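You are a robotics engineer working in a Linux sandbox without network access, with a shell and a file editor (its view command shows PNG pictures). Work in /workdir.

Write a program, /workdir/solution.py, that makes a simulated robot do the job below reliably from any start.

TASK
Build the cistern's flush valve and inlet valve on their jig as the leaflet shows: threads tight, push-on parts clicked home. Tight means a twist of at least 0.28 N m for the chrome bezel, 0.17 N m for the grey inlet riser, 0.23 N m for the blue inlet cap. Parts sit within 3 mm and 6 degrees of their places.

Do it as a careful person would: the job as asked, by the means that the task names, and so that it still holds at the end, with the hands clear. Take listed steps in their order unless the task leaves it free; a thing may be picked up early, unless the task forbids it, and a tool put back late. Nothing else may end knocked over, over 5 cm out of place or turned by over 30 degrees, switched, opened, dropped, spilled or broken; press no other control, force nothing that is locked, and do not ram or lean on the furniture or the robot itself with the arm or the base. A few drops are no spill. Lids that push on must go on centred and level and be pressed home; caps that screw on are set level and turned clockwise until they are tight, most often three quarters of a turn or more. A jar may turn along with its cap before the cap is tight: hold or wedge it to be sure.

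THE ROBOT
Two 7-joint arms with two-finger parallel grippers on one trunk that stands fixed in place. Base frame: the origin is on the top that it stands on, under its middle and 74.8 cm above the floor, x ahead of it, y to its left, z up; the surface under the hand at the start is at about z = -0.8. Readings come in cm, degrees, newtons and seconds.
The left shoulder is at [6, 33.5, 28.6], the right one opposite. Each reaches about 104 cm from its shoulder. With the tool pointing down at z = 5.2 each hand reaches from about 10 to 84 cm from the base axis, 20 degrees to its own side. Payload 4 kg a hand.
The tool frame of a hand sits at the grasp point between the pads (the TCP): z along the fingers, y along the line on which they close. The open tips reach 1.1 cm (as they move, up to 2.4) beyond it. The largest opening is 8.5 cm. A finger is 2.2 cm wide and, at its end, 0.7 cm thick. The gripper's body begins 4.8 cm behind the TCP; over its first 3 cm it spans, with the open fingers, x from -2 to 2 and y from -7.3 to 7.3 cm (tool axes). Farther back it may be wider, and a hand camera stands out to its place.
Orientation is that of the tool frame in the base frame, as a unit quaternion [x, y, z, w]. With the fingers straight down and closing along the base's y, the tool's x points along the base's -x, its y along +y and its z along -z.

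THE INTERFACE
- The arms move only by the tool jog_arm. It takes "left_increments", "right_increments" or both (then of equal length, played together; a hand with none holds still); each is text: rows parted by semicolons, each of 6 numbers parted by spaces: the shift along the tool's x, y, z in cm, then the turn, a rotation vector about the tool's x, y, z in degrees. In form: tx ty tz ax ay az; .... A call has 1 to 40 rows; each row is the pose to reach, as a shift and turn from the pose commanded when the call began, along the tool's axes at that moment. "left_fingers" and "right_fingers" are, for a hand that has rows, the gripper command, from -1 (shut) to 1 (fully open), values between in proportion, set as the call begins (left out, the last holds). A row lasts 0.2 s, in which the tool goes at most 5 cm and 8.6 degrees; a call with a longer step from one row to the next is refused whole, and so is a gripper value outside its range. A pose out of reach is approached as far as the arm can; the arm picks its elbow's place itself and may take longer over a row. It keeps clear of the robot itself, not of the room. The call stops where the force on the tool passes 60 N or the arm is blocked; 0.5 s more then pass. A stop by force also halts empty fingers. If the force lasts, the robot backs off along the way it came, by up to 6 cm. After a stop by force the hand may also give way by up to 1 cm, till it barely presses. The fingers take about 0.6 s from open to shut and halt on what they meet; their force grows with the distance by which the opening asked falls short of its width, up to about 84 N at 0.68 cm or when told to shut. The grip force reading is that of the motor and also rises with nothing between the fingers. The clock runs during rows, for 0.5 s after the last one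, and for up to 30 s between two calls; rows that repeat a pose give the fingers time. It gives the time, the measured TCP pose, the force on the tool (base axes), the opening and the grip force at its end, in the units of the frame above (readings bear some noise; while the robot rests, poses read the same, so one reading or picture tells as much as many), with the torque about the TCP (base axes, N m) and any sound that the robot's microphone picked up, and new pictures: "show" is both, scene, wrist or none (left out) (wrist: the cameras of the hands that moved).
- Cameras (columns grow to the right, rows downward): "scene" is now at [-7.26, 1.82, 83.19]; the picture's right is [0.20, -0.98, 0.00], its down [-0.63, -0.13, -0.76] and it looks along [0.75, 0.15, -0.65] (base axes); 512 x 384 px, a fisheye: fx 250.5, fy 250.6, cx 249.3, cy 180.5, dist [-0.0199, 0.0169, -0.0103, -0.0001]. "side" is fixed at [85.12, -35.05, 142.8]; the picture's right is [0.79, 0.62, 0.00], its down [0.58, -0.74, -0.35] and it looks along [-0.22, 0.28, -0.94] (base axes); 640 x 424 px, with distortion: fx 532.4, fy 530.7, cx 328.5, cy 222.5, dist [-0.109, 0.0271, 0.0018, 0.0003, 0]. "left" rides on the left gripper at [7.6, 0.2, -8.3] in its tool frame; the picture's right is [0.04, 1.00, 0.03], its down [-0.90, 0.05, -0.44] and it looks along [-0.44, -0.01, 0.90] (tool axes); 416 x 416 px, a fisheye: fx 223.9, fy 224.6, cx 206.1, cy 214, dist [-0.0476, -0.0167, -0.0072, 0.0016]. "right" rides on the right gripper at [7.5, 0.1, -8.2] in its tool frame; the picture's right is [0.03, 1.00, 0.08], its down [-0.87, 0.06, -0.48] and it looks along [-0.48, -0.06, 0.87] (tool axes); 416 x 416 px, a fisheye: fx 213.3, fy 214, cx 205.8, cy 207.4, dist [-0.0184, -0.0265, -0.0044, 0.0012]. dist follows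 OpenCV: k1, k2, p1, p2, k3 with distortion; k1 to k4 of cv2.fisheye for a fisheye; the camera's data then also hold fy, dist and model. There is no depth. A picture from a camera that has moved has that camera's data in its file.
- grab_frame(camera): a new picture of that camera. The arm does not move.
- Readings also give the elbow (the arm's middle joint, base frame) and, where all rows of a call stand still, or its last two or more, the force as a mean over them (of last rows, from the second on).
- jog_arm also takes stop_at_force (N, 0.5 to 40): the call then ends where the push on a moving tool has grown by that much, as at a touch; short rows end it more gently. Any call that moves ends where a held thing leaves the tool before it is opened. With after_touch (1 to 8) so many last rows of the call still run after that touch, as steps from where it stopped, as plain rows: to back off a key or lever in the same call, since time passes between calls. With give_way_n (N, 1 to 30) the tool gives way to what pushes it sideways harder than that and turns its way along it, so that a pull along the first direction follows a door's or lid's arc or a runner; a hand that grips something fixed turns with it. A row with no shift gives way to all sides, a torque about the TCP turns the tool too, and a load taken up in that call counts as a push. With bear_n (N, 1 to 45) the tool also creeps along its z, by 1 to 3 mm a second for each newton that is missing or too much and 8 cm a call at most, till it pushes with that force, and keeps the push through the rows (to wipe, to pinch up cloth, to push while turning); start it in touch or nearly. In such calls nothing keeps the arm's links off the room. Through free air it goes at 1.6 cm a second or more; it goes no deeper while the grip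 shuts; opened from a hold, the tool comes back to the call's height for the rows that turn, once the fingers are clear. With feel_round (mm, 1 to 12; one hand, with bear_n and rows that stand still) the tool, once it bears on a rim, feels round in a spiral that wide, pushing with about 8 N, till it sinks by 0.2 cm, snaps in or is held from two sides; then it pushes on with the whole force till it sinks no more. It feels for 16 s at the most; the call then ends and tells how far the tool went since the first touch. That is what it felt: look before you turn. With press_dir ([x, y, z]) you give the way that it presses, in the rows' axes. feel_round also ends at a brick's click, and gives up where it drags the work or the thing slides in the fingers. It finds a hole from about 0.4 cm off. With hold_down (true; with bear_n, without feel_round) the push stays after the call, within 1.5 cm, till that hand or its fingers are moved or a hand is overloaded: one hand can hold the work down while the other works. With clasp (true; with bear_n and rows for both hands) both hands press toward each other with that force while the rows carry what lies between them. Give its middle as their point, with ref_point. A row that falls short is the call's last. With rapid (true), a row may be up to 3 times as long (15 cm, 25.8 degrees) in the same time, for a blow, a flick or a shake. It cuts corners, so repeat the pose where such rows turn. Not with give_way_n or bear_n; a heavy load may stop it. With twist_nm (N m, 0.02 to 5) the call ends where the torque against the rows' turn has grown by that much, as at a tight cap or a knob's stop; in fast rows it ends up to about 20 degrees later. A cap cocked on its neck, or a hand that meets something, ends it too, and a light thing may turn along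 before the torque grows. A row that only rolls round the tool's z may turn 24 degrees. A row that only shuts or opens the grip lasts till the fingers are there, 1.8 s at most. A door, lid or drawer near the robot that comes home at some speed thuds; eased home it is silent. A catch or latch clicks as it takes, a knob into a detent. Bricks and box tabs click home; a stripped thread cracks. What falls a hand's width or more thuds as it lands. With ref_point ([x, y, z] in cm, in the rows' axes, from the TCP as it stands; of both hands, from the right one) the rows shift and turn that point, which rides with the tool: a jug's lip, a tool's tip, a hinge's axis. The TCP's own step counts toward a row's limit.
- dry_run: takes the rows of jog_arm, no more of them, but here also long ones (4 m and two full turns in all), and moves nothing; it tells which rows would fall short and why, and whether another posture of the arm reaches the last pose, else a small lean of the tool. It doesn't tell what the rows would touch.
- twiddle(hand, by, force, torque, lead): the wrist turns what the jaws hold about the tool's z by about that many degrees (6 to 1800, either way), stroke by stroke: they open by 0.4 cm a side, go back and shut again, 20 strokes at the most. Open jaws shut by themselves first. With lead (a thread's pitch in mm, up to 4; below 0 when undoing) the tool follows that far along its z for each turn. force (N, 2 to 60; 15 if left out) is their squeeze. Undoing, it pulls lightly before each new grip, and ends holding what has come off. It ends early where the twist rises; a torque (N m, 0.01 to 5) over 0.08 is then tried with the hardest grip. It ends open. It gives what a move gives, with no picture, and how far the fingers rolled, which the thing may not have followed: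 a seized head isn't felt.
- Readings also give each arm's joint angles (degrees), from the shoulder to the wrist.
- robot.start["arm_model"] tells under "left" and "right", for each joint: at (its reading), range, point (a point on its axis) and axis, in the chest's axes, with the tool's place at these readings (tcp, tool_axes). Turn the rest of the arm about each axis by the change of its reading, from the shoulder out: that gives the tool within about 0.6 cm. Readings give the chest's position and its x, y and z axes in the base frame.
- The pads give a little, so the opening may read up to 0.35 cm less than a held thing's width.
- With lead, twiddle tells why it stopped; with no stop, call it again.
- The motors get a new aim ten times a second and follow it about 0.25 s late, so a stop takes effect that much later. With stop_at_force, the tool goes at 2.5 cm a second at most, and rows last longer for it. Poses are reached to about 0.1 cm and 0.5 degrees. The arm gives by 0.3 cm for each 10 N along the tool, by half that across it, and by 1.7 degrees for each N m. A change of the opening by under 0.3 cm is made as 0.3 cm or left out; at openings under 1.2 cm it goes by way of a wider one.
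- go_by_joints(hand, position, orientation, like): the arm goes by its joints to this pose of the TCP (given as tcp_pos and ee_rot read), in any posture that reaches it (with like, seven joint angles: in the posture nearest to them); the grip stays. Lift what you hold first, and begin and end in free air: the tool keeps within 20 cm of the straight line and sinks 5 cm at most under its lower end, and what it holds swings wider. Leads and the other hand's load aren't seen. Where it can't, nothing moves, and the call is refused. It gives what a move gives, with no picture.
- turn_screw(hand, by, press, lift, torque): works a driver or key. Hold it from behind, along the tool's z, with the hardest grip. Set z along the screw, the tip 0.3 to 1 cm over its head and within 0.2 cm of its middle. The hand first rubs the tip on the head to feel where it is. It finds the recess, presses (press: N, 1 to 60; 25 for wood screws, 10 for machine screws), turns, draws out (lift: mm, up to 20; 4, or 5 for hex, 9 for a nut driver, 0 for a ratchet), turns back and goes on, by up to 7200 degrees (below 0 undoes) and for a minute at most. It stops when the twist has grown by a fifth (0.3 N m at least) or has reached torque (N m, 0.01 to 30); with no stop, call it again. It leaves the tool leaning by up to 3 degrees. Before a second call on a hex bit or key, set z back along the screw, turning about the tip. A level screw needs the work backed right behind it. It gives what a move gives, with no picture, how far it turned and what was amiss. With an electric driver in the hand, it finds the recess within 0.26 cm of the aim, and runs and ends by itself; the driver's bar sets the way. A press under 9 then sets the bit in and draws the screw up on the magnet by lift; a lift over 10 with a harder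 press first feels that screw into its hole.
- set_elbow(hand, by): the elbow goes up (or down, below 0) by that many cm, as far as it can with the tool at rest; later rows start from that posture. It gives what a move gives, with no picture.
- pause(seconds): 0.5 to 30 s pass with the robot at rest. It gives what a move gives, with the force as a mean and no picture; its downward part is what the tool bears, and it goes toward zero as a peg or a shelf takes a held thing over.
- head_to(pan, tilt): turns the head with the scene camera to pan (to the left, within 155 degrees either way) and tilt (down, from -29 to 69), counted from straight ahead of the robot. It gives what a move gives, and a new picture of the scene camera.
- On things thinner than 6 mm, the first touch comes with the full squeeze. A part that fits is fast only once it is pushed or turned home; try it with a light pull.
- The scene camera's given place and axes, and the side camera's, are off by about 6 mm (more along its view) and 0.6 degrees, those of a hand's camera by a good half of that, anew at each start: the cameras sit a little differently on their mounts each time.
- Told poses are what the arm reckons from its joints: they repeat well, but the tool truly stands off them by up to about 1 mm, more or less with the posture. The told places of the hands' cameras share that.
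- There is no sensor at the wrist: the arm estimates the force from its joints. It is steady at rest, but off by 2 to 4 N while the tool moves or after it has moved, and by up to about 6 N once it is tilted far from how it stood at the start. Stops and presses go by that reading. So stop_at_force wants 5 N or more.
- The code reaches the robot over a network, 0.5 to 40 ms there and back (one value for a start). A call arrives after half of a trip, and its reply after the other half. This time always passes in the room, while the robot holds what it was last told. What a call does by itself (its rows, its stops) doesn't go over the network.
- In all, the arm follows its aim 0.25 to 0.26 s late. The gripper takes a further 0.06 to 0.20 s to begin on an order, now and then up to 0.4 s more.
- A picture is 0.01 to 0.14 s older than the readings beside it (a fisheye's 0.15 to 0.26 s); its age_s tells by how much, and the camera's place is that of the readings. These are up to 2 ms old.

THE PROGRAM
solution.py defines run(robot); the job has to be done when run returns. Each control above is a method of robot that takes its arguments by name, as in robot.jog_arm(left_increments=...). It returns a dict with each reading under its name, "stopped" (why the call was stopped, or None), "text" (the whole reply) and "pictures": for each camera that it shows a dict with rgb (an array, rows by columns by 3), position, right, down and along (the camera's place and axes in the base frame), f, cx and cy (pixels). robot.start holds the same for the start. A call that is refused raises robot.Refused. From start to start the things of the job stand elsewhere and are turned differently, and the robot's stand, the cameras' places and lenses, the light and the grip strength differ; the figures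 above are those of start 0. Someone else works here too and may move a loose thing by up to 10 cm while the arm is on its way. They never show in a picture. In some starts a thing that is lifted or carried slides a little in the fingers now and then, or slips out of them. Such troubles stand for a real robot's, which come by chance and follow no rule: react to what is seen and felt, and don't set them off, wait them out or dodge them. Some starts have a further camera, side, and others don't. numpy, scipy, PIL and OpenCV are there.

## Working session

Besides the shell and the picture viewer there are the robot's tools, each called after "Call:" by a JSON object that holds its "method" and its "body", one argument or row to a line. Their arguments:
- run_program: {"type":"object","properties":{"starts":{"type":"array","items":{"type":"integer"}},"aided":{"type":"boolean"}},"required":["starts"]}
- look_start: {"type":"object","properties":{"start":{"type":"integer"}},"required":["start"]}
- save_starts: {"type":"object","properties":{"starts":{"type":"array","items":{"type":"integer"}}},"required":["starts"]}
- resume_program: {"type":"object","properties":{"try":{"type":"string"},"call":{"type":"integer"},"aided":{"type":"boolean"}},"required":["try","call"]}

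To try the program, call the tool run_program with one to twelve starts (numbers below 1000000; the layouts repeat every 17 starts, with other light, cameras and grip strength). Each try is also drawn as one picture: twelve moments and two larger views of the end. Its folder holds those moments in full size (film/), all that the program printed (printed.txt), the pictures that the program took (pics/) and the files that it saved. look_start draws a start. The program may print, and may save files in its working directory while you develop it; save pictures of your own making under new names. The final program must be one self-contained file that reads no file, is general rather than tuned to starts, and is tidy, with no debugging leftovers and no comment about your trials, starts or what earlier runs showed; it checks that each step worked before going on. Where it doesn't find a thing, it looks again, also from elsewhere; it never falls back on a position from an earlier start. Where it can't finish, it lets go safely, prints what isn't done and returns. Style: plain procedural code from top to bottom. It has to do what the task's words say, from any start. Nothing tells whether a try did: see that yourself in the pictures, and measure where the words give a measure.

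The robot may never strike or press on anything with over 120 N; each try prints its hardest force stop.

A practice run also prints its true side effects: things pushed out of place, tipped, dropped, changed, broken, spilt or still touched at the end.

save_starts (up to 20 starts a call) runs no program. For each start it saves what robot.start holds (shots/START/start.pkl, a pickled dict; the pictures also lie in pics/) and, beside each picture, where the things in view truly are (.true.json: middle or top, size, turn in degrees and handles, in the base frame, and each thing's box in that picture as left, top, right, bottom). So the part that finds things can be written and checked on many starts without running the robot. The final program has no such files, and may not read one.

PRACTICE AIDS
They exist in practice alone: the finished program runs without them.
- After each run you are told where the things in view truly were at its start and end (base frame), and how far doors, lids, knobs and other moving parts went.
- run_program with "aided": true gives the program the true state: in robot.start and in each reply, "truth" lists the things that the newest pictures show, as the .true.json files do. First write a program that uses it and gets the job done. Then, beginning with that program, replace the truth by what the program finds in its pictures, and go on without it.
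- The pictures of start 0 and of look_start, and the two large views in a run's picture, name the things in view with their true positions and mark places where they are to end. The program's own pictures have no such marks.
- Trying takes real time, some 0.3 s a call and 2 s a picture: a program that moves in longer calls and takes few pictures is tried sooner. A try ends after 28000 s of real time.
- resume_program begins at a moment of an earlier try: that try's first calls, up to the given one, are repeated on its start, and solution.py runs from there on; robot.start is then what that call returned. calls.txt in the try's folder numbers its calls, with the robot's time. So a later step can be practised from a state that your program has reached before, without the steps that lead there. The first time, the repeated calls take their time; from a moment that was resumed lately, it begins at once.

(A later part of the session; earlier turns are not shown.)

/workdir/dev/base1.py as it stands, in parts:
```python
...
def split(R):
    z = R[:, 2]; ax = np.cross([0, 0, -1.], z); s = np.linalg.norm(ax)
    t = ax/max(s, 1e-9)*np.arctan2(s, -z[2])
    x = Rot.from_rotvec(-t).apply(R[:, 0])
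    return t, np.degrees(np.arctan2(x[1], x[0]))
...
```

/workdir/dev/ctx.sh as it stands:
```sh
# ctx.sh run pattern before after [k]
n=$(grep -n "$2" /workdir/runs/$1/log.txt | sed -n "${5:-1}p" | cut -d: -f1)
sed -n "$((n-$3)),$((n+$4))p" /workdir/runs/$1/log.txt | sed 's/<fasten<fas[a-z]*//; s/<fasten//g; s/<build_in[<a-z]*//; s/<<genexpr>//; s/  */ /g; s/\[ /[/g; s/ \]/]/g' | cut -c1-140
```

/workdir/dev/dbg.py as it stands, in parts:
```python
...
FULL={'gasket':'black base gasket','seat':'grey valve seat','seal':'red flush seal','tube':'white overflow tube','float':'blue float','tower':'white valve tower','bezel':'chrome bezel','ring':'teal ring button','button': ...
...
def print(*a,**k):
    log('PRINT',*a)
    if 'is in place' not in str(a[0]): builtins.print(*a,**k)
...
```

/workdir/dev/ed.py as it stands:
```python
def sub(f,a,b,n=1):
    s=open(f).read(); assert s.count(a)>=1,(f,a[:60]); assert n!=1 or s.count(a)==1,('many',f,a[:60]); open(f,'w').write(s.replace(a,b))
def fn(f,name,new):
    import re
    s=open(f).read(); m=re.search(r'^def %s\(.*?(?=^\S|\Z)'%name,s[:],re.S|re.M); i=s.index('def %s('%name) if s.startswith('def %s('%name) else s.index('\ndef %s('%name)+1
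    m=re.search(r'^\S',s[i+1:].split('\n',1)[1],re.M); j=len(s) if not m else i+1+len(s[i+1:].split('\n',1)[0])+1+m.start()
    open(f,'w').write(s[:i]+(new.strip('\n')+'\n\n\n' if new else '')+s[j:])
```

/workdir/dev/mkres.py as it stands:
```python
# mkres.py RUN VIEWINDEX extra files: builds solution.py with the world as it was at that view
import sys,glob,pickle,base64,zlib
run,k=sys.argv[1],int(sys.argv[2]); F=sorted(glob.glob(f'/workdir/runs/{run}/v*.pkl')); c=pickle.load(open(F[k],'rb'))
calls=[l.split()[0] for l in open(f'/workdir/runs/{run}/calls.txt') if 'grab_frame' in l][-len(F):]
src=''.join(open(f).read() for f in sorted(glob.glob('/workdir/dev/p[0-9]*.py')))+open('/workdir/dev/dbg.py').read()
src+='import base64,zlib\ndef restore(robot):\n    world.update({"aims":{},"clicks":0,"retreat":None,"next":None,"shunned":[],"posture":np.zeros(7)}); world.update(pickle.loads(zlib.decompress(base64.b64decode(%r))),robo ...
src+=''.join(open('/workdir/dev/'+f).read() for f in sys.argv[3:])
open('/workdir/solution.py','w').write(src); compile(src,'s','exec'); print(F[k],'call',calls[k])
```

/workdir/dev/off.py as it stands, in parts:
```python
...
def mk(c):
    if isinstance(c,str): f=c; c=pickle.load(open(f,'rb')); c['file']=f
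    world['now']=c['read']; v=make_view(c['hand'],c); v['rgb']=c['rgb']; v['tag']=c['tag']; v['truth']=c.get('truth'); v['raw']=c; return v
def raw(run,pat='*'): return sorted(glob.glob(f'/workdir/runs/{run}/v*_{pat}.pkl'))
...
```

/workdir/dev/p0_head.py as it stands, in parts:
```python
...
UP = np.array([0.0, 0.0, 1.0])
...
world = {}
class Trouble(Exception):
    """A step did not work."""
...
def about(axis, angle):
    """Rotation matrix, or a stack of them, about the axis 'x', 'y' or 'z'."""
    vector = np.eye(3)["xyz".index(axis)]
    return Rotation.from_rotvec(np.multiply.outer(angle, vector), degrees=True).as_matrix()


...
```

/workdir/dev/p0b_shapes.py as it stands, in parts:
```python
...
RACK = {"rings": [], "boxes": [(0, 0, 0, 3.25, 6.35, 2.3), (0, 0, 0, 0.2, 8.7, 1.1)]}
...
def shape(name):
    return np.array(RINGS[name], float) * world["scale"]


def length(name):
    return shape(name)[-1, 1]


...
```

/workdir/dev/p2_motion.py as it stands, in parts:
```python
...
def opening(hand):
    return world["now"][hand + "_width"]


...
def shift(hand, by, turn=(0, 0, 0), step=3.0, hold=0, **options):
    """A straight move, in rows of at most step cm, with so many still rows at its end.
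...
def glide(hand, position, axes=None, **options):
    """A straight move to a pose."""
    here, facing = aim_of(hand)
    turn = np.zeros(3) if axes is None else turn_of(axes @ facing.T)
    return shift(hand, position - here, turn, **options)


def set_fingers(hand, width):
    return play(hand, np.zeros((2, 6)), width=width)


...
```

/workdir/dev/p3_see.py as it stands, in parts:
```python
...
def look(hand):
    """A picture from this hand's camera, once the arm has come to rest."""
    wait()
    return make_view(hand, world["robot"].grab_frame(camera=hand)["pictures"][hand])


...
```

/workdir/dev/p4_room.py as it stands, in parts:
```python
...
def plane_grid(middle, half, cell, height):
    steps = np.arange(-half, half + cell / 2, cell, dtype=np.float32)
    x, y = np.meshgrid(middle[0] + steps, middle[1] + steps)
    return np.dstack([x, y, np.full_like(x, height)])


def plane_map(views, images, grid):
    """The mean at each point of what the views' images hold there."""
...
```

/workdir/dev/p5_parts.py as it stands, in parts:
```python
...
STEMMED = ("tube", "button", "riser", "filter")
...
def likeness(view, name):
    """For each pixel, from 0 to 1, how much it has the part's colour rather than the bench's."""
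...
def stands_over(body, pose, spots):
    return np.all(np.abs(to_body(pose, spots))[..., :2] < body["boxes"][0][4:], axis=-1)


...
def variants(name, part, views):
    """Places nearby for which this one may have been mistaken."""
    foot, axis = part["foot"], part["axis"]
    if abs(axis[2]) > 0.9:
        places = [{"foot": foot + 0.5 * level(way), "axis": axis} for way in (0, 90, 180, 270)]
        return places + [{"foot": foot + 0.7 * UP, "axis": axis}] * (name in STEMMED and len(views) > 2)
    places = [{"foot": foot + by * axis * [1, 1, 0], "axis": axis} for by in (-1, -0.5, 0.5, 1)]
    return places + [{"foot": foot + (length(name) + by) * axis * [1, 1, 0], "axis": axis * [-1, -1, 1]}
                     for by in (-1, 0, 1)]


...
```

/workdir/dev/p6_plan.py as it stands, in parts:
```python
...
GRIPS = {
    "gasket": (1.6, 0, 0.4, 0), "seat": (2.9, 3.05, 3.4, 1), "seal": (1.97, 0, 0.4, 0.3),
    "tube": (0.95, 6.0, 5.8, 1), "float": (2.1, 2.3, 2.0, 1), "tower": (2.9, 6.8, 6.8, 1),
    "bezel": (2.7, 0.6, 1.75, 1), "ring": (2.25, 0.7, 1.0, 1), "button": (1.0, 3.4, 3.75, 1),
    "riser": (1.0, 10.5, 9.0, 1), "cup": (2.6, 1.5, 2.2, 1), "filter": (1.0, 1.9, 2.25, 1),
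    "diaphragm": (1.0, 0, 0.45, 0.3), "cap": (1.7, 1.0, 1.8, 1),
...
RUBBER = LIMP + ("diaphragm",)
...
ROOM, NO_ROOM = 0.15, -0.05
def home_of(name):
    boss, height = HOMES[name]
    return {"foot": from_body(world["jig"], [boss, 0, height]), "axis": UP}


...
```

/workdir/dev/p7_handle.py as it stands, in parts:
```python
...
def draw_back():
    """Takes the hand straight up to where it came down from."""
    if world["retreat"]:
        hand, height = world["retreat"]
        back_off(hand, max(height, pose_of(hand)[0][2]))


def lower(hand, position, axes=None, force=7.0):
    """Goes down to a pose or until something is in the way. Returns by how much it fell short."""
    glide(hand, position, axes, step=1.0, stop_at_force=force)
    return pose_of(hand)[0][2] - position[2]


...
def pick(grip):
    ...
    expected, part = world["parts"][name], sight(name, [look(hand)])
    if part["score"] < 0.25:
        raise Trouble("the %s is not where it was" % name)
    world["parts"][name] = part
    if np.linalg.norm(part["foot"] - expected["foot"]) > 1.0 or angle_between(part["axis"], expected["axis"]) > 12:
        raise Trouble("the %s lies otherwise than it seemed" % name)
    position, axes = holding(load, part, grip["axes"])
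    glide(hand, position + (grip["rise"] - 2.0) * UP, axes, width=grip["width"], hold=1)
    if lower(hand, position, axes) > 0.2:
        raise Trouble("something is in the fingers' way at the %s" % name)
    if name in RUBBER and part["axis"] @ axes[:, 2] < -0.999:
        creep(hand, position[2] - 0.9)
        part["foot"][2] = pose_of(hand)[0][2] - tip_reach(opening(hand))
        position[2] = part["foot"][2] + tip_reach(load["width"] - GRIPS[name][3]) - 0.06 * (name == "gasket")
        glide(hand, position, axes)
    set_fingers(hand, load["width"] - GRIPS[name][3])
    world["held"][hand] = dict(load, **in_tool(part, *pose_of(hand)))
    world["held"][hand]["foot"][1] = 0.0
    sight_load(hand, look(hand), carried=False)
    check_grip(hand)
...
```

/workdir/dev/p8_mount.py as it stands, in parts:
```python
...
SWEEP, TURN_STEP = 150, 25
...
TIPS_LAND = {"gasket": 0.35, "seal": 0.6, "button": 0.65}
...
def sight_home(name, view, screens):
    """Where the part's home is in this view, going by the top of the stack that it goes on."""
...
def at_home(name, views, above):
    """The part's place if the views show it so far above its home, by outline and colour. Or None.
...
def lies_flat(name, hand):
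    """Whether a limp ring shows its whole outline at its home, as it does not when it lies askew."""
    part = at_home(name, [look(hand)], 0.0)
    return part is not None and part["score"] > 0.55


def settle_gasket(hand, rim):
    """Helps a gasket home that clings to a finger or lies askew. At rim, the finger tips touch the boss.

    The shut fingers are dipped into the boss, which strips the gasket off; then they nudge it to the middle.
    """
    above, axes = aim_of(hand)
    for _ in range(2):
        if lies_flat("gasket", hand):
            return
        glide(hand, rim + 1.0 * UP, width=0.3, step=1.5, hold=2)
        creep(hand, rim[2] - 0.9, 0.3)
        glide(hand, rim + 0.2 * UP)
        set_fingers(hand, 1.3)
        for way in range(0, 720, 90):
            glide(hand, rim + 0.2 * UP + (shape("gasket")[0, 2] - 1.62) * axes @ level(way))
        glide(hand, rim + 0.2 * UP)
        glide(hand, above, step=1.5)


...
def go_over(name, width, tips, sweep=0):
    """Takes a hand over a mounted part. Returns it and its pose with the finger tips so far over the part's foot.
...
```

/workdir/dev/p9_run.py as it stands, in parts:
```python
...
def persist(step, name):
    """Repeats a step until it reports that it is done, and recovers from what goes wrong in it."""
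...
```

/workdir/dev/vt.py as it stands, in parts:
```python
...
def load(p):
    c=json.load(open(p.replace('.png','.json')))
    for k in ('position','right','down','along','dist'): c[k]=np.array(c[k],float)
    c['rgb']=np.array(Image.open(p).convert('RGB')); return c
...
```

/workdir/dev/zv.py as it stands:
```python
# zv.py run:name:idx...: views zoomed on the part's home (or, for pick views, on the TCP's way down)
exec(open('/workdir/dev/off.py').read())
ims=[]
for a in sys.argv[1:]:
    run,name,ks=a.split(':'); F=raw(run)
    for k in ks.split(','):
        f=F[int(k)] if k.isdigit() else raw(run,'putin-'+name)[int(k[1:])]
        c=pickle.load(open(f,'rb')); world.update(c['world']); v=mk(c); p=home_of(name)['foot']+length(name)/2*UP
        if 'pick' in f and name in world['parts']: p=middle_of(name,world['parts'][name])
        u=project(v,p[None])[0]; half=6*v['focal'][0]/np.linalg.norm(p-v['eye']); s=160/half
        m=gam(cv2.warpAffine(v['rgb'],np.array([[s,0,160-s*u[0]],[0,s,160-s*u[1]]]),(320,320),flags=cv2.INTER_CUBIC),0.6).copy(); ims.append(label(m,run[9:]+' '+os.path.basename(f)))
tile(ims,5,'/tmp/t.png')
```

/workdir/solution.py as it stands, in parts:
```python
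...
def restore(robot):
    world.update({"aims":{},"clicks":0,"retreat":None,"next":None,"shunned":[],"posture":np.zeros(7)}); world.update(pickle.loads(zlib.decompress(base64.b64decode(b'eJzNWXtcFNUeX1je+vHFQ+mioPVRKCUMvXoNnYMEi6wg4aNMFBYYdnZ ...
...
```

Call:
{"method": "resume_program", "body": {
  "try": "040_start1007",
  "call": 222,
  "aided": true
}}

```text
start 1007: the program ran to its end; ended at 855 s after 528 calls; force stops 0; side effects: none; picture: runs/041_start1007/film.png
truly, at the start (base frame, cm): black base gasket middle [41.1, -25.6, 0.1]; red flush seal middle [55.8, -18.9, 0.1]; white overflow tube middle [47.7, -24.5, 4.8], turned 7.0 degrees; blue float middle [66.6, 3.0, 1.5], turned -180.0 degrees; green centre button middle [58.4, -8.3, 2.2], turned -15.0 degrees; black float cup middle [23.8, -1.4, 1.7], turned -108.0 degrees; yellow inlet filter middle [30.4, -7.2, 1.3], turned -89.0 degrees; orange diaphragm middle [20.0, -28.6, 0.1], turned 151.0 degrees; grey valve seat middle [69.1, -11.4, 1.9], turned 135.0 degrees; white valve tower middle [48.0, -1.0, 2.6], turned 73.0 degrees; chrome bezel middle [88.3, -21.1, 0.8], turned 37.0 degrees; teal ring button middle [33.8, 3.2, 0.4], turned -177.0 degrees; grey inlet riser middle [19.0, -16.7, 8.2], turned 167.0 degrees; blue inlet cap middle [16.1, -5.4, 1.3], turned 72.0 degrees; leaflet middle [45.0, -41.4, 12.6], turned 168.0 degrees
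truly, at the end (base frame, cm): black base gasket middle [47.1, -12.2, 3.5]; red flush seal middle [47.1, -12.4, 5.2]; white overflow tube middle [47.1, -12.3, 9.2], turned -43.0 degrees; blue float middle [47.1, -12.4, 7.8], turned 150.0 degrees; green centre button middle [58.4, -8.3, 2.2], turned -15.0 degrees; black float cup middle [23.8, -1.4, 1.7], turned -108.0 degrees; yellow inlet filter middle [30.4, -7.2, 1.3], turned -89.0 degrees; orange diaphragm middle [20.0, -28.6, 0.1], turned 151.0 degrees; grey valve seat middle [47.2, -12.3, 3.2], turned -170.0 degrees; white valve tower middle [48.0, -1.0, 2.6], turned 73.0 degrees; chrome bezel middle [88.3, -21.1, 0.8], turned 37.0 degrees; teal ring button middle [33.8, 3.2, 0.4], turned -177.0 degrees; grey inlet riser middle [19.0, -16.7, 8.2], turned 167.0 degrees; blue inlet cap middle [16.1, -5.4, 1.3], turned 72.0 degrees; leaflet middle [45.0, -41.4, 12.6], turned 168.0 degrees
At the tube: it does not go in.
At the tube: it does not go in.
```

```bash
cd /workdir/dev; export OMP_NUM_THREADS=1 OPENBLAS_NUM_THREADS=1; grep -n " home \|at_home\|PRINT\|TRUTH" ../runs/041_start1007/log.txt | cut -c1-150; sh ctx.sh 041_start1007 "at_home seal" 0 14; sh ctx.sh 041_start1007 "home tube" 0 130 | grep -B1 "back_off" | grep creep | cut -c1-90 | head -12; ls ../runs/041_start1007/v* | xargs -n1 basename | tr '\n' ' '
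```

```text
4: home seal [-0.08 -0.02  0.  ] score 0.55
6: at_home seal [-0.1   0.11  0.01] [ 0.06  0.62 57.  ] score 0.41
7:  TRUTH seal [47.7, -12.6, 5.6] tilt None yaw None 6.5 h5.63 err [-0.53  0.49 -0.46]
20: at_home seal [-0.03  0.    0.03] [ 0.08 -0.18 57.  ] score 0.57
21:  TRUTH seal [47.7, -12.6, 5.6] tilt None yaw None 6.5 h5.63 err [-0.45  0.38 -0.45]
29:  TRUTH tube [47.7, -24.5, 4.8] tilt 0 yaw 7.0 [-0.3, 10.0] h-0.02 err [-0.    0.07  0.05]
35:  TRUTH tube [47.7, -24.5, 4.8] tilt 0 yaw 7.0 [-0.3, 10.0] h-0.02 err [0.05 0.06 0.05]
40:  TRUTH tube [47.2, -12.3, 12.6] tilt 0 yaw 12.0 [7.5, 17.8] h7.81 err [0.13 0.05 0.05]
41: home tube [-0.11 -0.01  0.  ] score 0.51
204:PRINT At the tube: it does not go in.
211:  TRUTH tube [14.9, 7.9, 6.8] tilt 0 yaw 57.0 [1.6, 12.0] h1.98 err [ 0.08  0.08 -0.02]
226: at_home tube NO
227:  TRUTH tube [14.9, 7.9, 4.8] tilt 0 yaw 57.0 [-0.3, 10.0] h-0.02 
232:  TRUTH tube [14.9, 7.9, 4.8] tilt 0 yaw 57.0 [-0.3, 10.0] h-0.02 err [0.13 0.31 0.72]
238:  TRUTH tube [15.0, 8.0, 4.9] tilt 1 yaw 57.0 [-0.3, 10.1] h0.08 err [-0.02  0.24  0.61]
243:  TRUTH tube [47.1, -12.4, 12.0] tilt 1 yaw 22.0 [6.8, 17.2] h7.21 err [0.21 0.21 0.67]
244: home tube [-0.08 -0.02  0.  ] score 0.55
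411:PRINT At the tube: it does not go in.
418:  TRUTH tube [15.0, 7.9, 6.2] tilt 3 yaw 53.0 [0.9, 11.4] h1.38 err [0.07 0.37 0.61]
437: at_home tube NO
438:  TRUTH tube [15.0, 7.9, 4.8] tilt 0 yaw 53.0 [-0.3, 10.0] h-0.02 
444:  TRUTH tube [15.0, 7.9, 4.8] tilt 0 yaw 53.0 [-0.3, 10.0] h-0.02 err [-0.    0.02  0.03]
450:  TRUTH tube [15.0, 7.9, 4.8] tilt 0 yaw 53.0 [-0.3, 10.0] h-0.02 err [-0.    0.02  0.03]
455:  TRUTH tube [47.3, -12.3, 12.6] tilt 0 yaw -42.0 [7.5, 17.8] h7.81 err [-0.02  0.05  0.04]
456: home tube [-0.08 -0.02  0.  ] score 0.57
479: at_home tube [-0.1   0.03  0.05] [-0.32 -0.27 57.  ] score 0.49
480:  TRUTH tube [47.1, -12.4, 9.2] tilt 2 yaw -41.0 [3.9, 14.4] h4.39 err [ 0.05  0.18 -0.05]
490:  TRUTH float [66.6, 3.0, 1.5] tilt 0 yaw -180.0 [-0.3, 3.3] h0.06 err [ 0.1   0.07 -0.05]
496:  TRUTH float [66.6, 3.1, 1.5] tilt 0 yaw -180.0 [-0.3, 3.3] h0.06 err [ 0.1  -0.01 -0.05]
503:  TRUTH float [47.2, -12.2, 18.1] tilt 0 yaw 150.0 [16.3, 19.9] h16.73 err [ 0.09 -0.04  0.01]
504: home float [-0.07 -0.    0.  ] score 0.29
550: at_home float [-0.02 -0.09  0.02] [ 0.75 -0.35 56.99] score 0.48
551:  TRUTH float [47.1, -12.4, 7.8] tilt 2 yaw 150.0 [5.9, 9.6] h6.39 err [ 0.17  0.08 -0.16]
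 at_home seal [-0.1 0.11 0.01] [0.06 0.62 57.] score 0.41
 TRUTH seal [47.7, -12.6, 5.6] tilt None yaw None 6.5 h5.63 err [-0.53 0.49 -0.46]
 set_fingers<settle_seal<fa t366 r [47.32 -12.21 11.22] F [-1. -1.1 1.1] Tz0.15 w 6.59 0.1 e[5 2 -2] 
 glide<settle_seal t367 r [47.17 -12.25 7.7] F [-1.9 -0.2 1.4] Tz-0.02 w 6.59 0.1 e[-2 -1 -5] 
 set_fingers<settle_seal<fa t369 r [47.15 -12.25 7.81] F [-1.4 -0.6 0.4] Tz-0.15 w 4.07 0.3 e[-4 -1 6] 
 set_fingers<settle_seal<fa t370 r [47.18 -12.26 7.7] F [-1.9 -0.5 0.5] Tz-0.02 w 6.48 0.0 e[-1 -2 -5] 
 glide<settle_seal t372 r [47.17 -12.16 7.73] F [-1. -1. -0.1] Tz-0.04 w 6.48 0.0 e[-2 8 -2] 
 set_fingers<settle_seal<fa t374 r [47.18 -12.29 7.73] F [-0.7 -0.9 0.6] Tz-0.07 w 4.0 0.2 e[-1 -5 -2] 
 set_fingers<settle_seal<fa t375 r [47.18 -12.29 7.72] F [-0.9 -0.4 0.4] Tz-0.07 w 6.52 0.0 e[-1 -5 -3] 
 glide<settle_seal t378 r [47.23 -12.24 7.73] F [-0.6 0.7 -0.4] Tz-0.11 w 6.52 0.0 e[4 0 -2] 
 set_fingers<settle_seal<fa t379 r [47.23 -12.24 7.72] F [-0.5 0.8 -0.2] Tz-0.09 w 4.0 0.0 e[4 0 -3] 
 set_fingers<settle_seal<fa t380 r [47.23 -12.24 7.72] F [-0.5 0.8 -0.3] Tz-0.10 w 4.91 0.1 e[4 0 -3] 
 back_off<draw_back<settle_ t381 r [47.21 -12.24 11.26] F [-0.7 -1. -0.8] Tz-0.05 w 4.91 0.0 e[2 0 2] 
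 wait<look<lies_flat<settle t382 r [47.22 -12.27 11.22] F [-0.8 -1.2 -1.] Tz-0.06 w 4.91 0.0 e[0 0 0] 
 at_home seal [-0.03 0. 0.03] [0.08 -0.18 57.] score 0.57
 creep<insert t405 r [47.05 -12.26 13.88] d[-0.13 0.01 1.54] F [-0.4 -0.3 4.6] Tz-0.02 w 1
 creep<insert t408 r [46.97 -12.26 13.94] d[-0.21 0.01 1.6] F [-1.3 -1.1 3.3] Tz-0.11 w 1.
 creep<insert t412 r [47.23 -12.2 13.9] d[0.05 0.07 1.56] F [-1. -1.4 3.3] Tz-0.12 w 1.92 
 creep<insert t415 r [47. -12.37 13.96] d[-0.18 -0.1 1.62] F [-0.3 -1.1 2.7] Tz-0.01 w 1.9
 creep<insert t419 r [46.97 -12.18 13.94] d[-0.21 0.09 1.6] F [-0.7 -2.6 3.8] Tz0.10 w 1.9
 creep<insert t422 r [47.19 -12.33 13.91] d[0.01 -0.06 1.57] F [-0.7 -1.3 3.2] Tz0.07 w 1.
 creep<insert t426 r [47.12 -12.11 13.9] d[-0.06 0.16 1.56] F [-0.7 -2.2 4.3] Tz-0.02 w 1.
 creep<insert t428 r [46.86 -12.41 14.09] d[-0.34 -0.13 1.75] F [-1.3 -0.9 0.4] Tz0.04 w 1
 creep<insert t432 r [46.82 -12.21 13.95] d[-0.36 0.06 1.61] F [-0.7 -1.4 2.5] Tz0.04 w 1.
 creep<insert t436 r [46.81 -12.25 13.89] d[-0.37 0.03 1.55] F [-1.1 -1.1 3.4] Tz-0.01 w 1
 creep<insert t439 r [47.27 -12.33 14.] d[0.09 -0.06 1.66] F [-1.8 -1.3 0.5] Tz-0.12 w 1.9
 creep<insert t443 r [47.23 -12.18 13.89] d[0.05 0.09 1.55] F [-1.6 -2.6 4.2] Tz0.01 w 1.9
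v000_goover-seal.pkl v001_liesflat-seal.pkl v002_liesflat-seal.pkl v003_pick-tube.pkl v004_pick-tube.pkl v005_putin-tube.pkl v006_setdown-tube.pkl v007_closeups-tube.pkl v008_closeups-tube.pkl v009_closeups-tube.pkl v010_pick-tube.pkl v011_pick-tube.pkl v012_putin-tube.pkl v013_setdown-tube.pkl v014_closeups-tube.pkl v015_closeups-tube.pkl v016_closeups-tube.pkl v017_pick-tube.pkl v018_pick-tube.pkl v019_putin-tube.pkl v020_putin-tube.pkl v021_pick-float.pkl v022_pick-float.pkl v023_putin-float.pkl v024_putin-float.pkl 
```

```bash
cd /workdir/dev; export OMP_NUM_THREADS=1 OPENBLAS_NUM_THREADS=1; sed -i 's/half=6\*/half=4.5*/' zv.py; python3 zv.py 040_start1007:seal:30,31 041_start1007:seal:0,2,5,12,19,20,23,24
```

```text
(no output)
```

View /tmp/t.png

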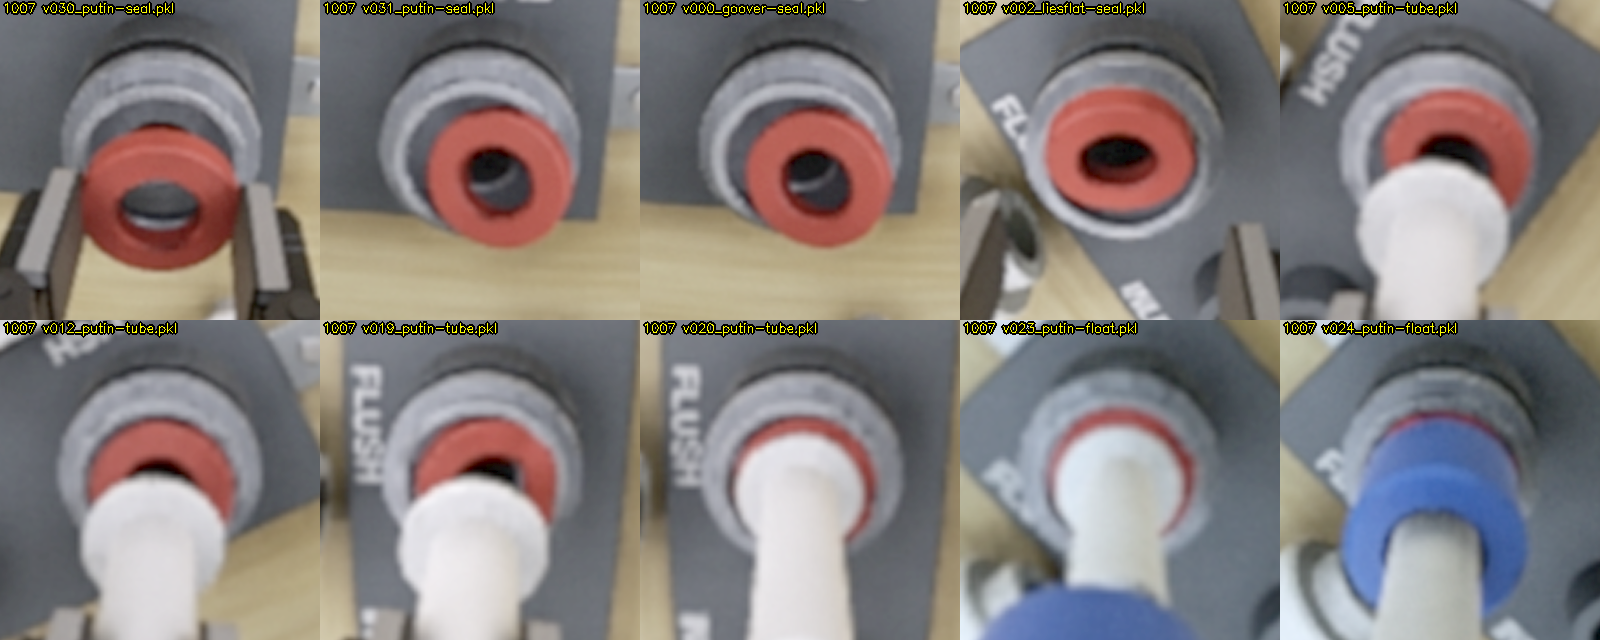

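```bash
cd /workdir/dev; cat > r3.py <<'E'
def peek(hand,tag):
    v=look(hand,tag); t=v['truth'][FULL['seal']]; print(tag,t['centre'],t.get('top_z'),t.get('size'),opening(hand))
def run(robot):
    restore(robot); world['room']=ROOM; world['next']='seal'
    world['parts']['seal']=home_of('seal'); world['mounted'].append('seal')
    width = 2 * shape("seal")[0, 3]
    hand, position, axes = go_over("seal", width, TIPS_LAND["seal"] + 0.1, 120)
    set_fingers(hand, width + 2.6); glide(hand, position, axes, step=1.5); peek(hand,'down')
    set_fingers(hand, width -0.3); peek(hand,'pinch')
    shift(hand,1.5*UP); peek(hand,'lift')
    glide(hand, position, axes, step=0.5); peek(hand,'lower')
    set_fingers(hand, width +0.3); peek(hand,'ajar')
    set_fingers(hand, width +2.6); peek(hand,'open')
    glide(hand, position, about('z',-90)@axes, step=1.5)
    set_fingers(hand, width -0.3); peek(hand,'pinch')
    shift(hand,1.5*UP); peek(hand,'lift')
    glide(hand, position, step=0.5)
    set_fingers(hand, width +0.3); peek(hand,'ajar')
    set_fingers(hand, width +2.6); peek(hand,'open')
    draw_back()
E
python3 mkres.py 040_start1007 31 r3.py
```

```text
/workdir/runs/040_start1007/v031_putin-seal.pkl call 222
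```

Call:
{"method": "resume_program", "body": {
  "try": "040_start1007",
  "call": 222,
  "aided": true
}}

```text
start 1007: the program ran to its end; ended at 394 s after 38 calls; force stops 0; side effects: none; picture: runs/042_start1007/film.png
truly, at the start (base frame, cm): black base gasket middle [41.1, -25.6, 0.1]; red flush seal middle [55.8, -18.9, 0.1]; white overflow tube middle [47.7, -24.5, 4.8], turned 7.0 degrees; blue float middle [66.6, 3.0, 1.5], turned -180.0 degrees; green centre button middle [58.4, -8.3, 2.2], turned -15.0 degrees; black float cup middle [23.8, -1.4, 1.7], turned -108.0 degrees; yellow inlet filter middle [30.4, -7.2, 1.3], turned -89.0 degrees; orange diaphragm middle [20.0, -28.6, 0.1], turned 151.0 degrees; grey valve seat middle [69.1, -11.4, 1.9], turned 135.0 degrees; white valve tower middle [48.0, -1.0, 2.6], turned 73.0 degrees; chrome bezel middle [88.3, -21.1, 0.8], turned 37.0 degrees; teal ring button middle [33.8, 3.2, 0.4], turned -177.0 degrees; grey inlet riser middle [19.0, -16.7, 8.2], turned 167.0 degrees; blue inlet cap middle [16.1, -5.4, 1.3], turned 72.0 degrees; leaflet middle [45.0, -41.4, 12.6], turned 168.0 degrees
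truly, at the end (base frame, cm): black base gasket middle [47.1, -12.2, 3.5]; red flush seal middle [47.8, -12.5, 5.6]; white overflow tube middle [47.7, -24.5, 4.8], turned 7.0 degrees; blue float middle [66.6, 3.0, 1.5], turned -180.0 degrees; green centre button middle [58.4, -8.3, 2.2], turned -15.0 degrees; black float cup middle [23.8, -1.4, 1.7], turned -108.0 degrees; yellow inlet filter middle [30.4, -7.2, 1.3], turned -89.0 degrees; orange diaphragm middle [20.0, -28.6, 0.1], turned 151.0 degrees; grey valve seat middle [47.2, -12.3, 3.2], turned -170.0 degrees; white valve tower middle [48.0, -1.0, 2.6], turned 73.0 degrees; chrome bezel middle [88.3, -21.1, 0.8], turned 37.0 degrees; teal ring button middle [33.8, 3.2, 0.4], turned -177.0 degrees; grey inlet riser middle [19.0, -16.7, 8.2], turned 167.0 degrees; blue inlet cap middle [16.1, -5.4, 1.3], turned 72.0 degrees; leaflet middle [45.0, -41.4, 12.6], turned 168.0 degrees
down [47.7, -12.6, 5.6] 6.5 None 6.59
pinch [47.4, -12.5, 5.6] 6.4 None 3.6
lift [47.6, -12.7, 5.6] 6.4 None 3.6
lower [47.9, -12.6, 5.8] 6.3 None 3.68
ajar [48.0, -12.7, 5.7] 6.1 None 4.2
open [48.0, -12.7, 5.7] 6.1 None 6.48
pinch [48.1, -12.5, 5.7] 6.4 None 3.6
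lift [48.0, -12.5, 7.1] 7.9 None 3.6
ajar [47.8, -12.5, 5.6] 6.4 None 4.2
open [47.8, -12.5, 5.6] 6.4 None 6.52
```

```bash
cd /workdir/dev; python3 zv.py 042_start1007:seal:1,2,3,4,5,6,7,8,9,10
```

```text
(no output)
```

View /tmp/t.png

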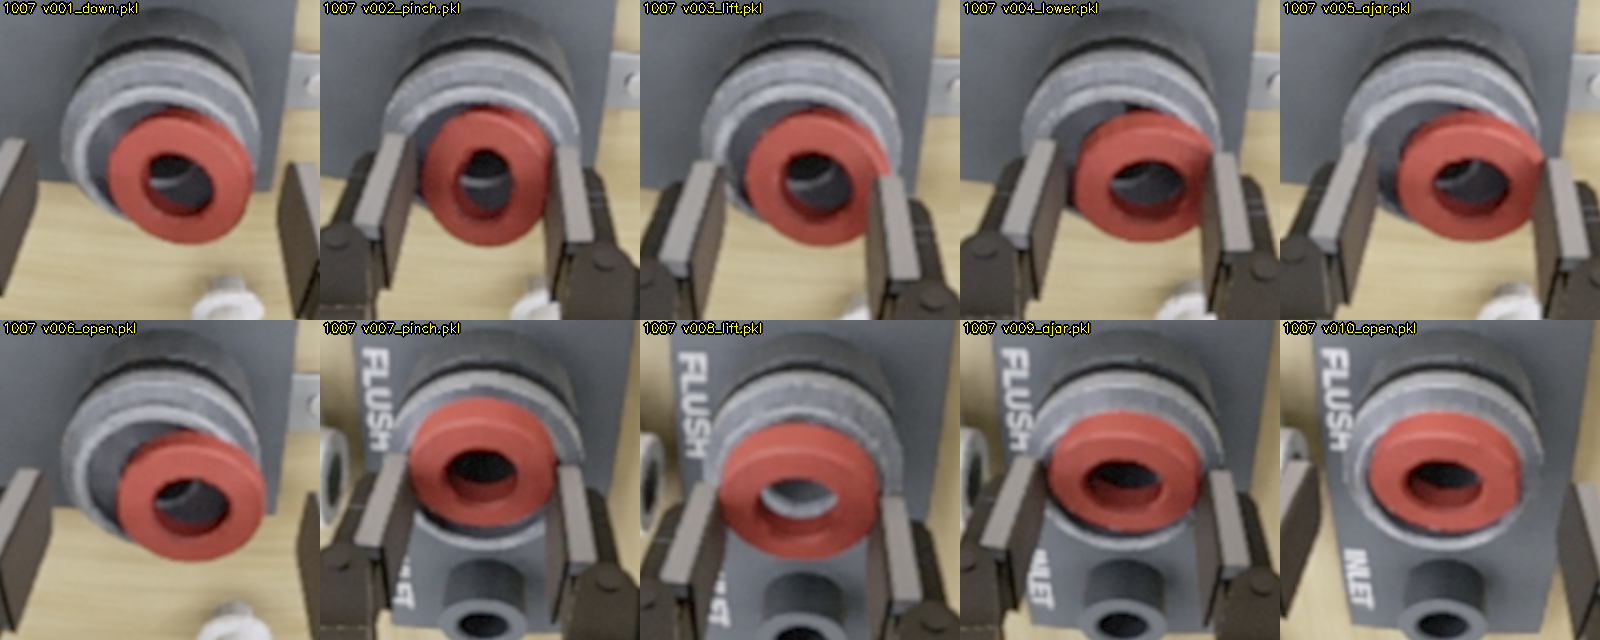

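```bash
cd /workdir/dev; export OMP_NUM_THREADS=1 OPENBLAS_NUM_THREADS=1; python3 - <<'E'
from ed import *
fn('p8_mount.py','lies_flat','')
sub('p8_mount.py','''        if lies_flat("gasket", hand):
''','''        part = at_home("gasket", [look(hand)], 0.0)
        if part and part["score"] > 0.55:
''')
fn('p8_mount.py','settle_seal','''
def seal_offset(view, middle):
    """How far the seal's patch of colour lies off the seat's middle."""
    grid = plane_grid(middle, 3.5, 0.1, home_of("seal")["foot"][2] + length("seal")).reshape(-1, 3)
    red = plane_map([view], [likeness(view, "seal")], grid)
    return (grid[red >= 0.3 * red.max()].mean(axis=0) - middle) * [1, 1, 0]


def settle_seal():
    """Sees that the seal lies flat in the seat.

    With one side on the rim, its other side catches in the bore; then it is pinched crosswise and lifted in.
    """
    width = 2 * shape("seal")[0, 3]
    hand, position, axes = go_over("seal", width, TIPS_LAND["seal"] + 0.05, SWEEP)
    offset = seal_offset(look(hand), position)
    if np.linalg.norm(offset) > 0.25:
        axes = max(about("z", -np.arange(SWEEP)) @ axes, key=lambda axes: abs(axes[:, 0] @ offset))
        glide(hand, position + offset + 2.0 * UP, axes, width=width + 1.8)
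        glide(hand, position + offset, step=1.0)
        set_fingers(hand, width - GRIPS["seal"][3])
        for stop in (offset + 0.6 * UP, 0.6 * UP, 0.1 * UP):
            glide(hand, position + stop)
        set_fingers(hand, width + 0.3)
        set_fingers(hand, width + 1.8)
        raise Trouble("it lay askew and is checked again")
    if not at_home("seal", [look(hand)], 0.0):
        world["mounted"].remove("seal")
        raise Trouble("it is not in the seat")
''')
E
cat > t_so.py <<'E'
exec(open('/workdir/dev/off.py').read())
fs=[raw(os.path.basename(d),'putin-seal')[-1] for d in sorted(glob.glob('/workdir/runs/0[34]*_start*')) if len(raw(os.path.basename(d),'putin-seal'))>1]+raw('041_start1007')[:3]+[raw('042_start1007')[k] for k in (6,10)]
for f in fs:
    c=pickle.load(open(f,'rb')); world.update(c['world']); v=mk(c)
    if world['held']: continue
    if 'seal' not in world['mounted']: world['mounted'].append('seal')
    o=seal_offset(v,sight_home('seal',v,())['foot'])@v['tool']; print(f.split('/')[3][9:],'%.2f %.2f'%tuple(o[:2]),'!!!'*bool(np.linalg.norm(o)>0.2),end=' | ')
E
python3 t_so.py
```

```text
0 0.04 -0.01  | 1 0.11 -0.03  | 14 0.11 -0.03  | 4 0.03 -0.03  | 5 0.04 -0.00  | 7 0.02 0.00  | 170 0.02 0.05  | 173 0.08 0.06  | 176 0.07 -0.05  | 178 0.06 -0.02  | 179 0.08 0.03  | 180 -0.00 -0.02  | 181 0.05 0.02  | 182 0.04 -0.01  | 183 0.02 0.01  | 185 0.05 0.02  | 186 0.09 -0.02  | 187 0.06 -0.02  | 188 -0.25 0.73 !!! | 189 0.13 0.05  | 191 -0.04 0.02  | 192 0.06 -0.02  | 193 0.05 0.02  | 194 0.04 -0.03  | 197 0.06 -0.04  | 199 0.03 -0.02  | 200 -0.02 0.01  | 201 0.00 0.01  | 202 0.03 0.03  | 1003 -0.03 -0.01  | 1005 0.09 0.05  | 1006 -0.13 0.04  | 1007 -0.41 0.63 !!! | 1008 0.01 -0.01  | 1009 0.13 -0.03  | 1010 -0.02 -0.06  | 1011 0.03 -0.01  | 1012 0.01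 0.04  | 1013 0.09 0.01  | 1014 0.11 0.04  | 1007 -0.42 0.64 !!! | 1007 -0.42 0.64 !!! | 1007 0.56 -0.07 !!! | 1007 -0.39 0.91 !!! | 1007 0.54 0.13 !!! | 
```

```bash
cd /workdir/dev; export OMP_NUM_THREADS=1 OPENBLAS_NUM_THREADS=1; python3 - <<'E'
from ed import *
fn('p8_mount.py','seal_offset','')
fn('p8_mount.py','settle_seal','''
def settle_seal():
    """Sees by its patch of colour that the seal lies in the middle of the seat.

    With one side on the rim, its other side catches in the bore; then it is pinched crosswise and lifted in.
    """
    width = 2 * shape("seal")[0, 3]
    hand, position, axes = go_over("seal", width, TIPS_LAND["seal"] + 0.05, SWEEP)
    view, grid = look(hand), plane_grid(position, 3.5, 0.1, home_of("seal")["foot"][2] + length("seal"))
    patch = grid[plane_map([view], [likeness(view, "seal")], grid) > 0.2]
    if len(patch) < 200:
        world["mounted"].remove("seal")
        raise Trouble("it is not in the seat")
    offset = (patch.mean(axis=0) - position) * [1, 1, 0]
    if np.linalg.norm(offset) > 0.3:
        axes = max(about("z", -np.arange(SWEEP)) @ axes, key=lambda way: abs(way[:, 0] @ offset))
        glide(hand, position + offset + 2.0 * UP, axes, width=width + 1.8)
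        glide(hand, position + offset, step=1.0)
        set_fingers(hand, width - GRIPS["seal"][3])
        for stop in (offset + 0.6 * UP, 0.6 * UP, 0.1 * UP):
            glide(hand, position + stop)
        for clearance in (0.3, 1.8):
            set_fingers(hand, width + clearance)
        raise Trouble("it lay askew and is checked again")
''')
sub('p5_parts.py','''        return places + [{"foot": foot + 0.7 * UP, "axis": axis}] * (name in STEMMED and len(views) > 2)
''','''        racked = name in STEMMED and any(stands_over(RACK, rack, foot) for rack in world["racks"])
        return places + [{"foot": foot + 0.7 * UP, "axis": axis}] * (racked and len(views) > 2)
''')
sub('p7_handle.py','''    if lower(hand, position, axes) > 0.2:
        raise Trouble("something is in the fingers' way at the %s" % name)
    if name in RUBBER and part["axis"] @ axes[:, 2] < -0.999:
''','''    feel_ground = name in RUBBER and part["axis"] @ axes[:, 2] < -0.999
    if lower(hand, position + 0.15 * feel_ground * UP, axes) > 0.2:
        raise Trouble("something is in the fingers' way at the %s" % name)
    if feel_ground:
''')
E
cat > r3.py <<'E'
def run(robot):
    restore(robot); world['room']=ROOM; world['next']='seal'
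    world['parts']['seal']=home_of('seal'); world['mounted'].append('seal')
    for n in ('seal','tube','float'):
        world['next']=n; persist(build_in,n)
E
python3 mkres.py 040_start1007 31 r3.py; tail -25 ../runs/040_start1010/log.txt | cut -c1-150; cat ../runs/040_start1010/printed.txt | tail -30
```

```text
/workdir/runs/040_start1007/v031_putin-seal.pkl call 222
   set_fingers<put_in<build_i t1777 l [60.09  8.14 21.21]  F [0.5 0.  1.3] Tz-0.03 w 8.53 0.1 e[ 1  2 -4]  
   wait<look<put_in<build_in< t1778 l [60.09  8.14 21.22]  F [0.5 0.1 1.4] Tz-0.03 w 8.53 0.1 e[ 1  2 -3]  
 at_home filter [0.07 0.08 0.01] [ 0.45  0.28 57.  ] score 0.65
   back_off<draw_back<put_in t1779 l [60.09  8.14 21.22]  F [0.5 0.  1.3] Tz-0.03 w 8.53 0.0 e[1 2 0]  
DONE filter [] t1779
PRINT The filter is in place.
   set_fingers<pick<put_aside t1781 r [ 42.38 -23.15  66.1 ]  F [0.3 3.4 2.2] Tz-0.28 w 3.72 0.0 e[-2 -1  1]  
   go_joints<route<park<trave t1783 l [42.34 23.19 66.08]  F [ 1.9 -0.8 -1.1] Tz0.06 w 8.53 0.0 e[-5  4  0]  
   go_joints<route<travel<pic t1788 r [ 70.18 -10.51  43.17]  F [-1.6  3.1  1. ] Tz-0.17 w 3.72 0.1 e[-1  0 -4]  
   go_joints<route<travel<pic t1792 r [82.08 -3.96  6.07]  F [-0.5  1.4  2.7] Tz-0.09 w 3.72 0.1 e[-2  0 -3]  
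   wait<look<pick<put_aside<b t1793 r [82.09 -3.95  6.12]  F [-0.6  1.5  2.8] Tz-0.10 w 3.72 0.0 e[-1  1  2]  
 sight diaphragm [0.05 0.03 0.  ] [0. 0. 1.] score 0.81
   glide<pick<put_aside t1794 r [82.15 -3.95  4.06]  F [-0.6  3.1 -0.1] Tz0.00 w 3.72 0.0 e[ 0 -3 -4]  
   glide<lower<pick t1795 r [82.17 -3.92  2.36]  F [-1.3  3.5  0.1] Tz-0.24 w 3.72 0.1 e[2 0 2]  
   set_fingers<pick<put_aside t1796 r [82.16 -3.93  2.35]  F [-1.5  3.5  0. ] Tz-0.25 w 1.72 3.4 e[ 1 -1  1]  
   wait<look<pick<put_aside<b t1797 r [82.16 -3.93  2.35]  F [-1.4  3.5  0.1] Tz-0.25 w 1.72 3.6 e[ 1 -1  1]  
 load diaphragm [0.77 0.   2.6 ] moved [-0.01  0.   -0.  ] [ 0.01 -0.   -0.  ] score 0.62
   pick<put_aside<build_in t1798 r [82.09 -3.95  6.01]  F [0.6 3.7 1. ] Tz0.01 w 1.72 3.2 e[-6 -3 -9]  
   go_joints<route<travel<set t1800 r [79.28 -5.03 24.08]  F [-0.2  2.3  0.4] Tz-0.02 w 1.72 3.7 e[ 1 -4  8]  
   go_joints<route<travel<set t1803 r [63.81  0.64 22.77]  F [-0.7  2.7  0.2] Tz0.18 w 1.6 0.1 e[0 0 0] the held thing left the tool; the commanded po
PRINT At the diaphragm: the diaphragm slipped out of the fingers.
   set_fingers<release<let_go t1804 r [64.03  0.52 22.81]  F [-0.2  1.1 -1.4] Tz0.23 w 2.73 0.0 e[ 22 -12   4]  
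   release<let_go<free_hand t1805 r [64.06  0.51 23.36]  F [ 0.3  0.1 -0.4] Tz-0.06 w 2.73 0.1 e[ 25 -13   9]  
   set_fingers<look_around<fi t1806 l [42.39 23.13 66.02]  F [ 1.9 -0.6 -1. ] Tz0.05 w 8.53 0.2 e[ 0 -2 -6]  
   set_fingers<look_around<fi t1807 r [64.04  0.52 23.3 ]  F [ 0.5  0.1 -0.3] Tz-0.04 w 8.48 0.0 e[ 23 -12   3]  
At the riser: it is not tight yet.
At the diaphragm: the diaphragm slipped out of the fingers.
Traceback (most recent call last):
  File "solution.py", line 2048, in run
    persist(build_in, to_do[0])
    ~~~~~~~^^^^^^^^^^^^^^^^^^^^
  File "solution.py", line 1976, in persist
    recover()
    ~~~~~~~^^
  File "solution.py", line 1966, in recover
    find_again(world["handled"])
    ~~~~~~~~~~^^^^^^^^^^^^^^^^^^
  File "solution.py", line 1930, in find_again
    seated = name == world["next"] and at_home(name, views, proud(name) / 2)
                                       ~~~~~~~^^^^^^^^^^^^^^^^^^^^^^^^^^^^^^
  File "solution.py", line 2109, in at_home
    h=_at_home(name,views,above); log(' at_home',name,*([h['foot']-home_of(name)['foot'],h['axis']*57,'score %.2f'%h['score']] if h else ['NO'])); views and tr(views[0],name,h); return h
  File "solution.py", line 1709, in at_home
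    pose = fit(views, body, pose_from(home), (0.15, 0.15, 0.1, 1.5, 1.5, 0, 0), screens)
  File "solution.py", line 726, in fit
    slopes, misses, trusts = np.vstack(slopes), np.concatenate(misses), np.concatenate(trusts)
                             ~~~~~~~~~^^^^^^^^
ValueError: need at least one array to concatenate
```

Call:
{"method": "resume_program", "body": {
  "try": "040_start1007",
  "call": 222,
  "aided": true
}}

```text
start 1007: the program ran to its end; ended at 481 s after 125 calls; force stops 0; side effects: none; picture: runs/043_start1007/film.png
truly, at the start (base frame, cm): black base gasket middle [41.1, -25.6, 0.1]; red flush seal middle [55.8, -18.9, 0.1]; white overflow tube middle [47.7, -24.5, 4.8], turned 7.0 degrees; blue float middle [66.6, 3.0, 1.5], turned -180.0 degrees; green centre button middle [58.4, -8.3, 2.2], turned -15.0 degrees; black float cup middle [23.8, -1.4, 1.7], turned -108.0 degrees; yellow inlet filter middle [30.4, -7.2, 1.3], turned -89.0 degrees; orange diaphragm middle [20.0, -28.6, 0.1], turned 151.0 degrees; grey valve seat middle [69.1, -11.4, 1.9], turned 135.0 degrees; white valve tower middle [48.0, -1.0, 2.6], turned 73.0 degrees; chrome bezel middle [88.3, -21.1, 0.8], turned 37.0 degrees; teal ring button middle [33.8, 3.2, 0.4], turned -177.0 degrees; grey inlet riser middle [19.0, -16.7, 8.2], turned 167.0 degrees; blue inlet cap middle [16.1, -5.4, 1.3], turned 72.0 degrees; leaflet middle [45.0, -41.4, 12.6], turned 168.0 degrees
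truly, at the end (base frame, cm): black base gasket middle [47.1, -12.2, 3.5]; red flush seal middle [47.2, -12.1, 5.2]; white overflow tube middle [47.2, -12.3, 9.1], turned 27.0 degrees; blue float middle [47.3, -12.2, 7.7], turned 165.0 degrees; green centre button middle [58.4, -8.3, 2.2], turned -15.0 degrees; black float cup middle [23.8, -1.4, 1.7], turned -108.0 degrees; yellow inlet filter middle [30.4, -7.2, 1.3], turned -89.0 degrees; orange diaphragm middle [20.0, -28.6, 0.1], turned 151.0 degrees; grey valve seat middle [47.2, -12.3, 3.2], turned -170.0 degrees; white valve tower middle [48.0, -1.0, 2.6], turned 73.0 degrees; chrome bezel middle [88.3, -21.1, 0.8], turned 37.0 degrees; teal ring button middle [33.8, 3.2, 0.4], turned -177.0 degrees; grey inlet riser middle [19.0, -16.7, 8.2], turned 167.0 degrees; blue inlet cap middle [16.1, -5.4, 1.3], turned 72.0 degrees; leaflet middle [45.0, -41.4, 12.6], turned 168.0 degrees
At the seal: it lay askew and is checked again.
```

```bash
cd /workdir/dev; grep -n " home \|at_home\|PRINT\|TRUTH" ../runs/043_start1007/log.txt | cut -c1-150
```

```text
4: home seal [-0.07 -0.01  0.  ] score 0.55
14:PRINT At the seal: it lay askew and is checked again.
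19: home seal [-0.06 -0.05  0.  ] score 0.60
28:  TRUTH tube [47.7, -24.5, 4.8] tilt 0 yaw 7.0 [-0.3, 10.0] h-0.02 err [0.   0.07 0.05]
34:  TRUTH tube [47.6, -24.4, 4.8] tilt 0 yaw 7.0 [-0.3, 10.0] h-0.02 err [ 0.11 -0.01  0.05]
39:  TRUTH tube [47.2, -12.3, 12.7] tilt 0 yaw 27.0 [7.5, 17.8] h7.91 err [ 0.03  0.09 -0.06]
40: home tube [-0.06 -0.03  0.  ] score 0.60
63: at_home tube [-0.01  0.03  0.08] [-0.21  0.01 57.  ] score 0.73
64:  TRUTH tube [47.1, -12.3, 9.1] tilt 0 yaw 27.0 [4.0, 14.3] h4.29 err [0.14 0.11 0.09]
74:  TRUTH float [66.6, 3.0, 1.5] tilt 0 yaw -180.0 [-0.3, 3.3] h0.06 err [ 0.1   0.1  -0.05]
80:  TRUTH float [66.6, 3.0, 1.5] tilt 0 yaw -180.0 [-0.3, 3.3] h0.06 err [ 0.12  0.07 -0.04]
87:  TRUTH float [47.2, -12.2, 18.1] tilt 0 yaw 165.0 [16.3, 19.9] h16.73 err [ 0.1  -0.01  0.03]
88: home float [ 0.07  0.04 -0.  ] score 0.33
134: at_home float [0.05 0.02 0.03] [-0.08  0.12 57.  ] score 0.56
135:  TRUTH float [47.3, -12.2, 7.7] tilt 0 yaw 165.0 [5.9, 9.5] h6.29 err [ 0.02 -0.   -0.06]
```

```bash
cd /workdir/dev; export OMP_NUM_THREADS=1 OPENBLAS_NUM_THREADS=1; tail -6 ../runs/040_start1010/calls.txt | cut -c1-420; ls ../runs/040_start1010/v* | tail -1
```

```text
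1229 1800.4 s go_by_joints
1230 1803.2 s go_by_joints
1231 1804.3 s jog_arm
1232 1805.1 s jog_arm
1233 1806.0 s jog_arm
1234 1807.3 s jog_arm
../runs/040_start1010/v090_pick-diaphragm.pkl
```

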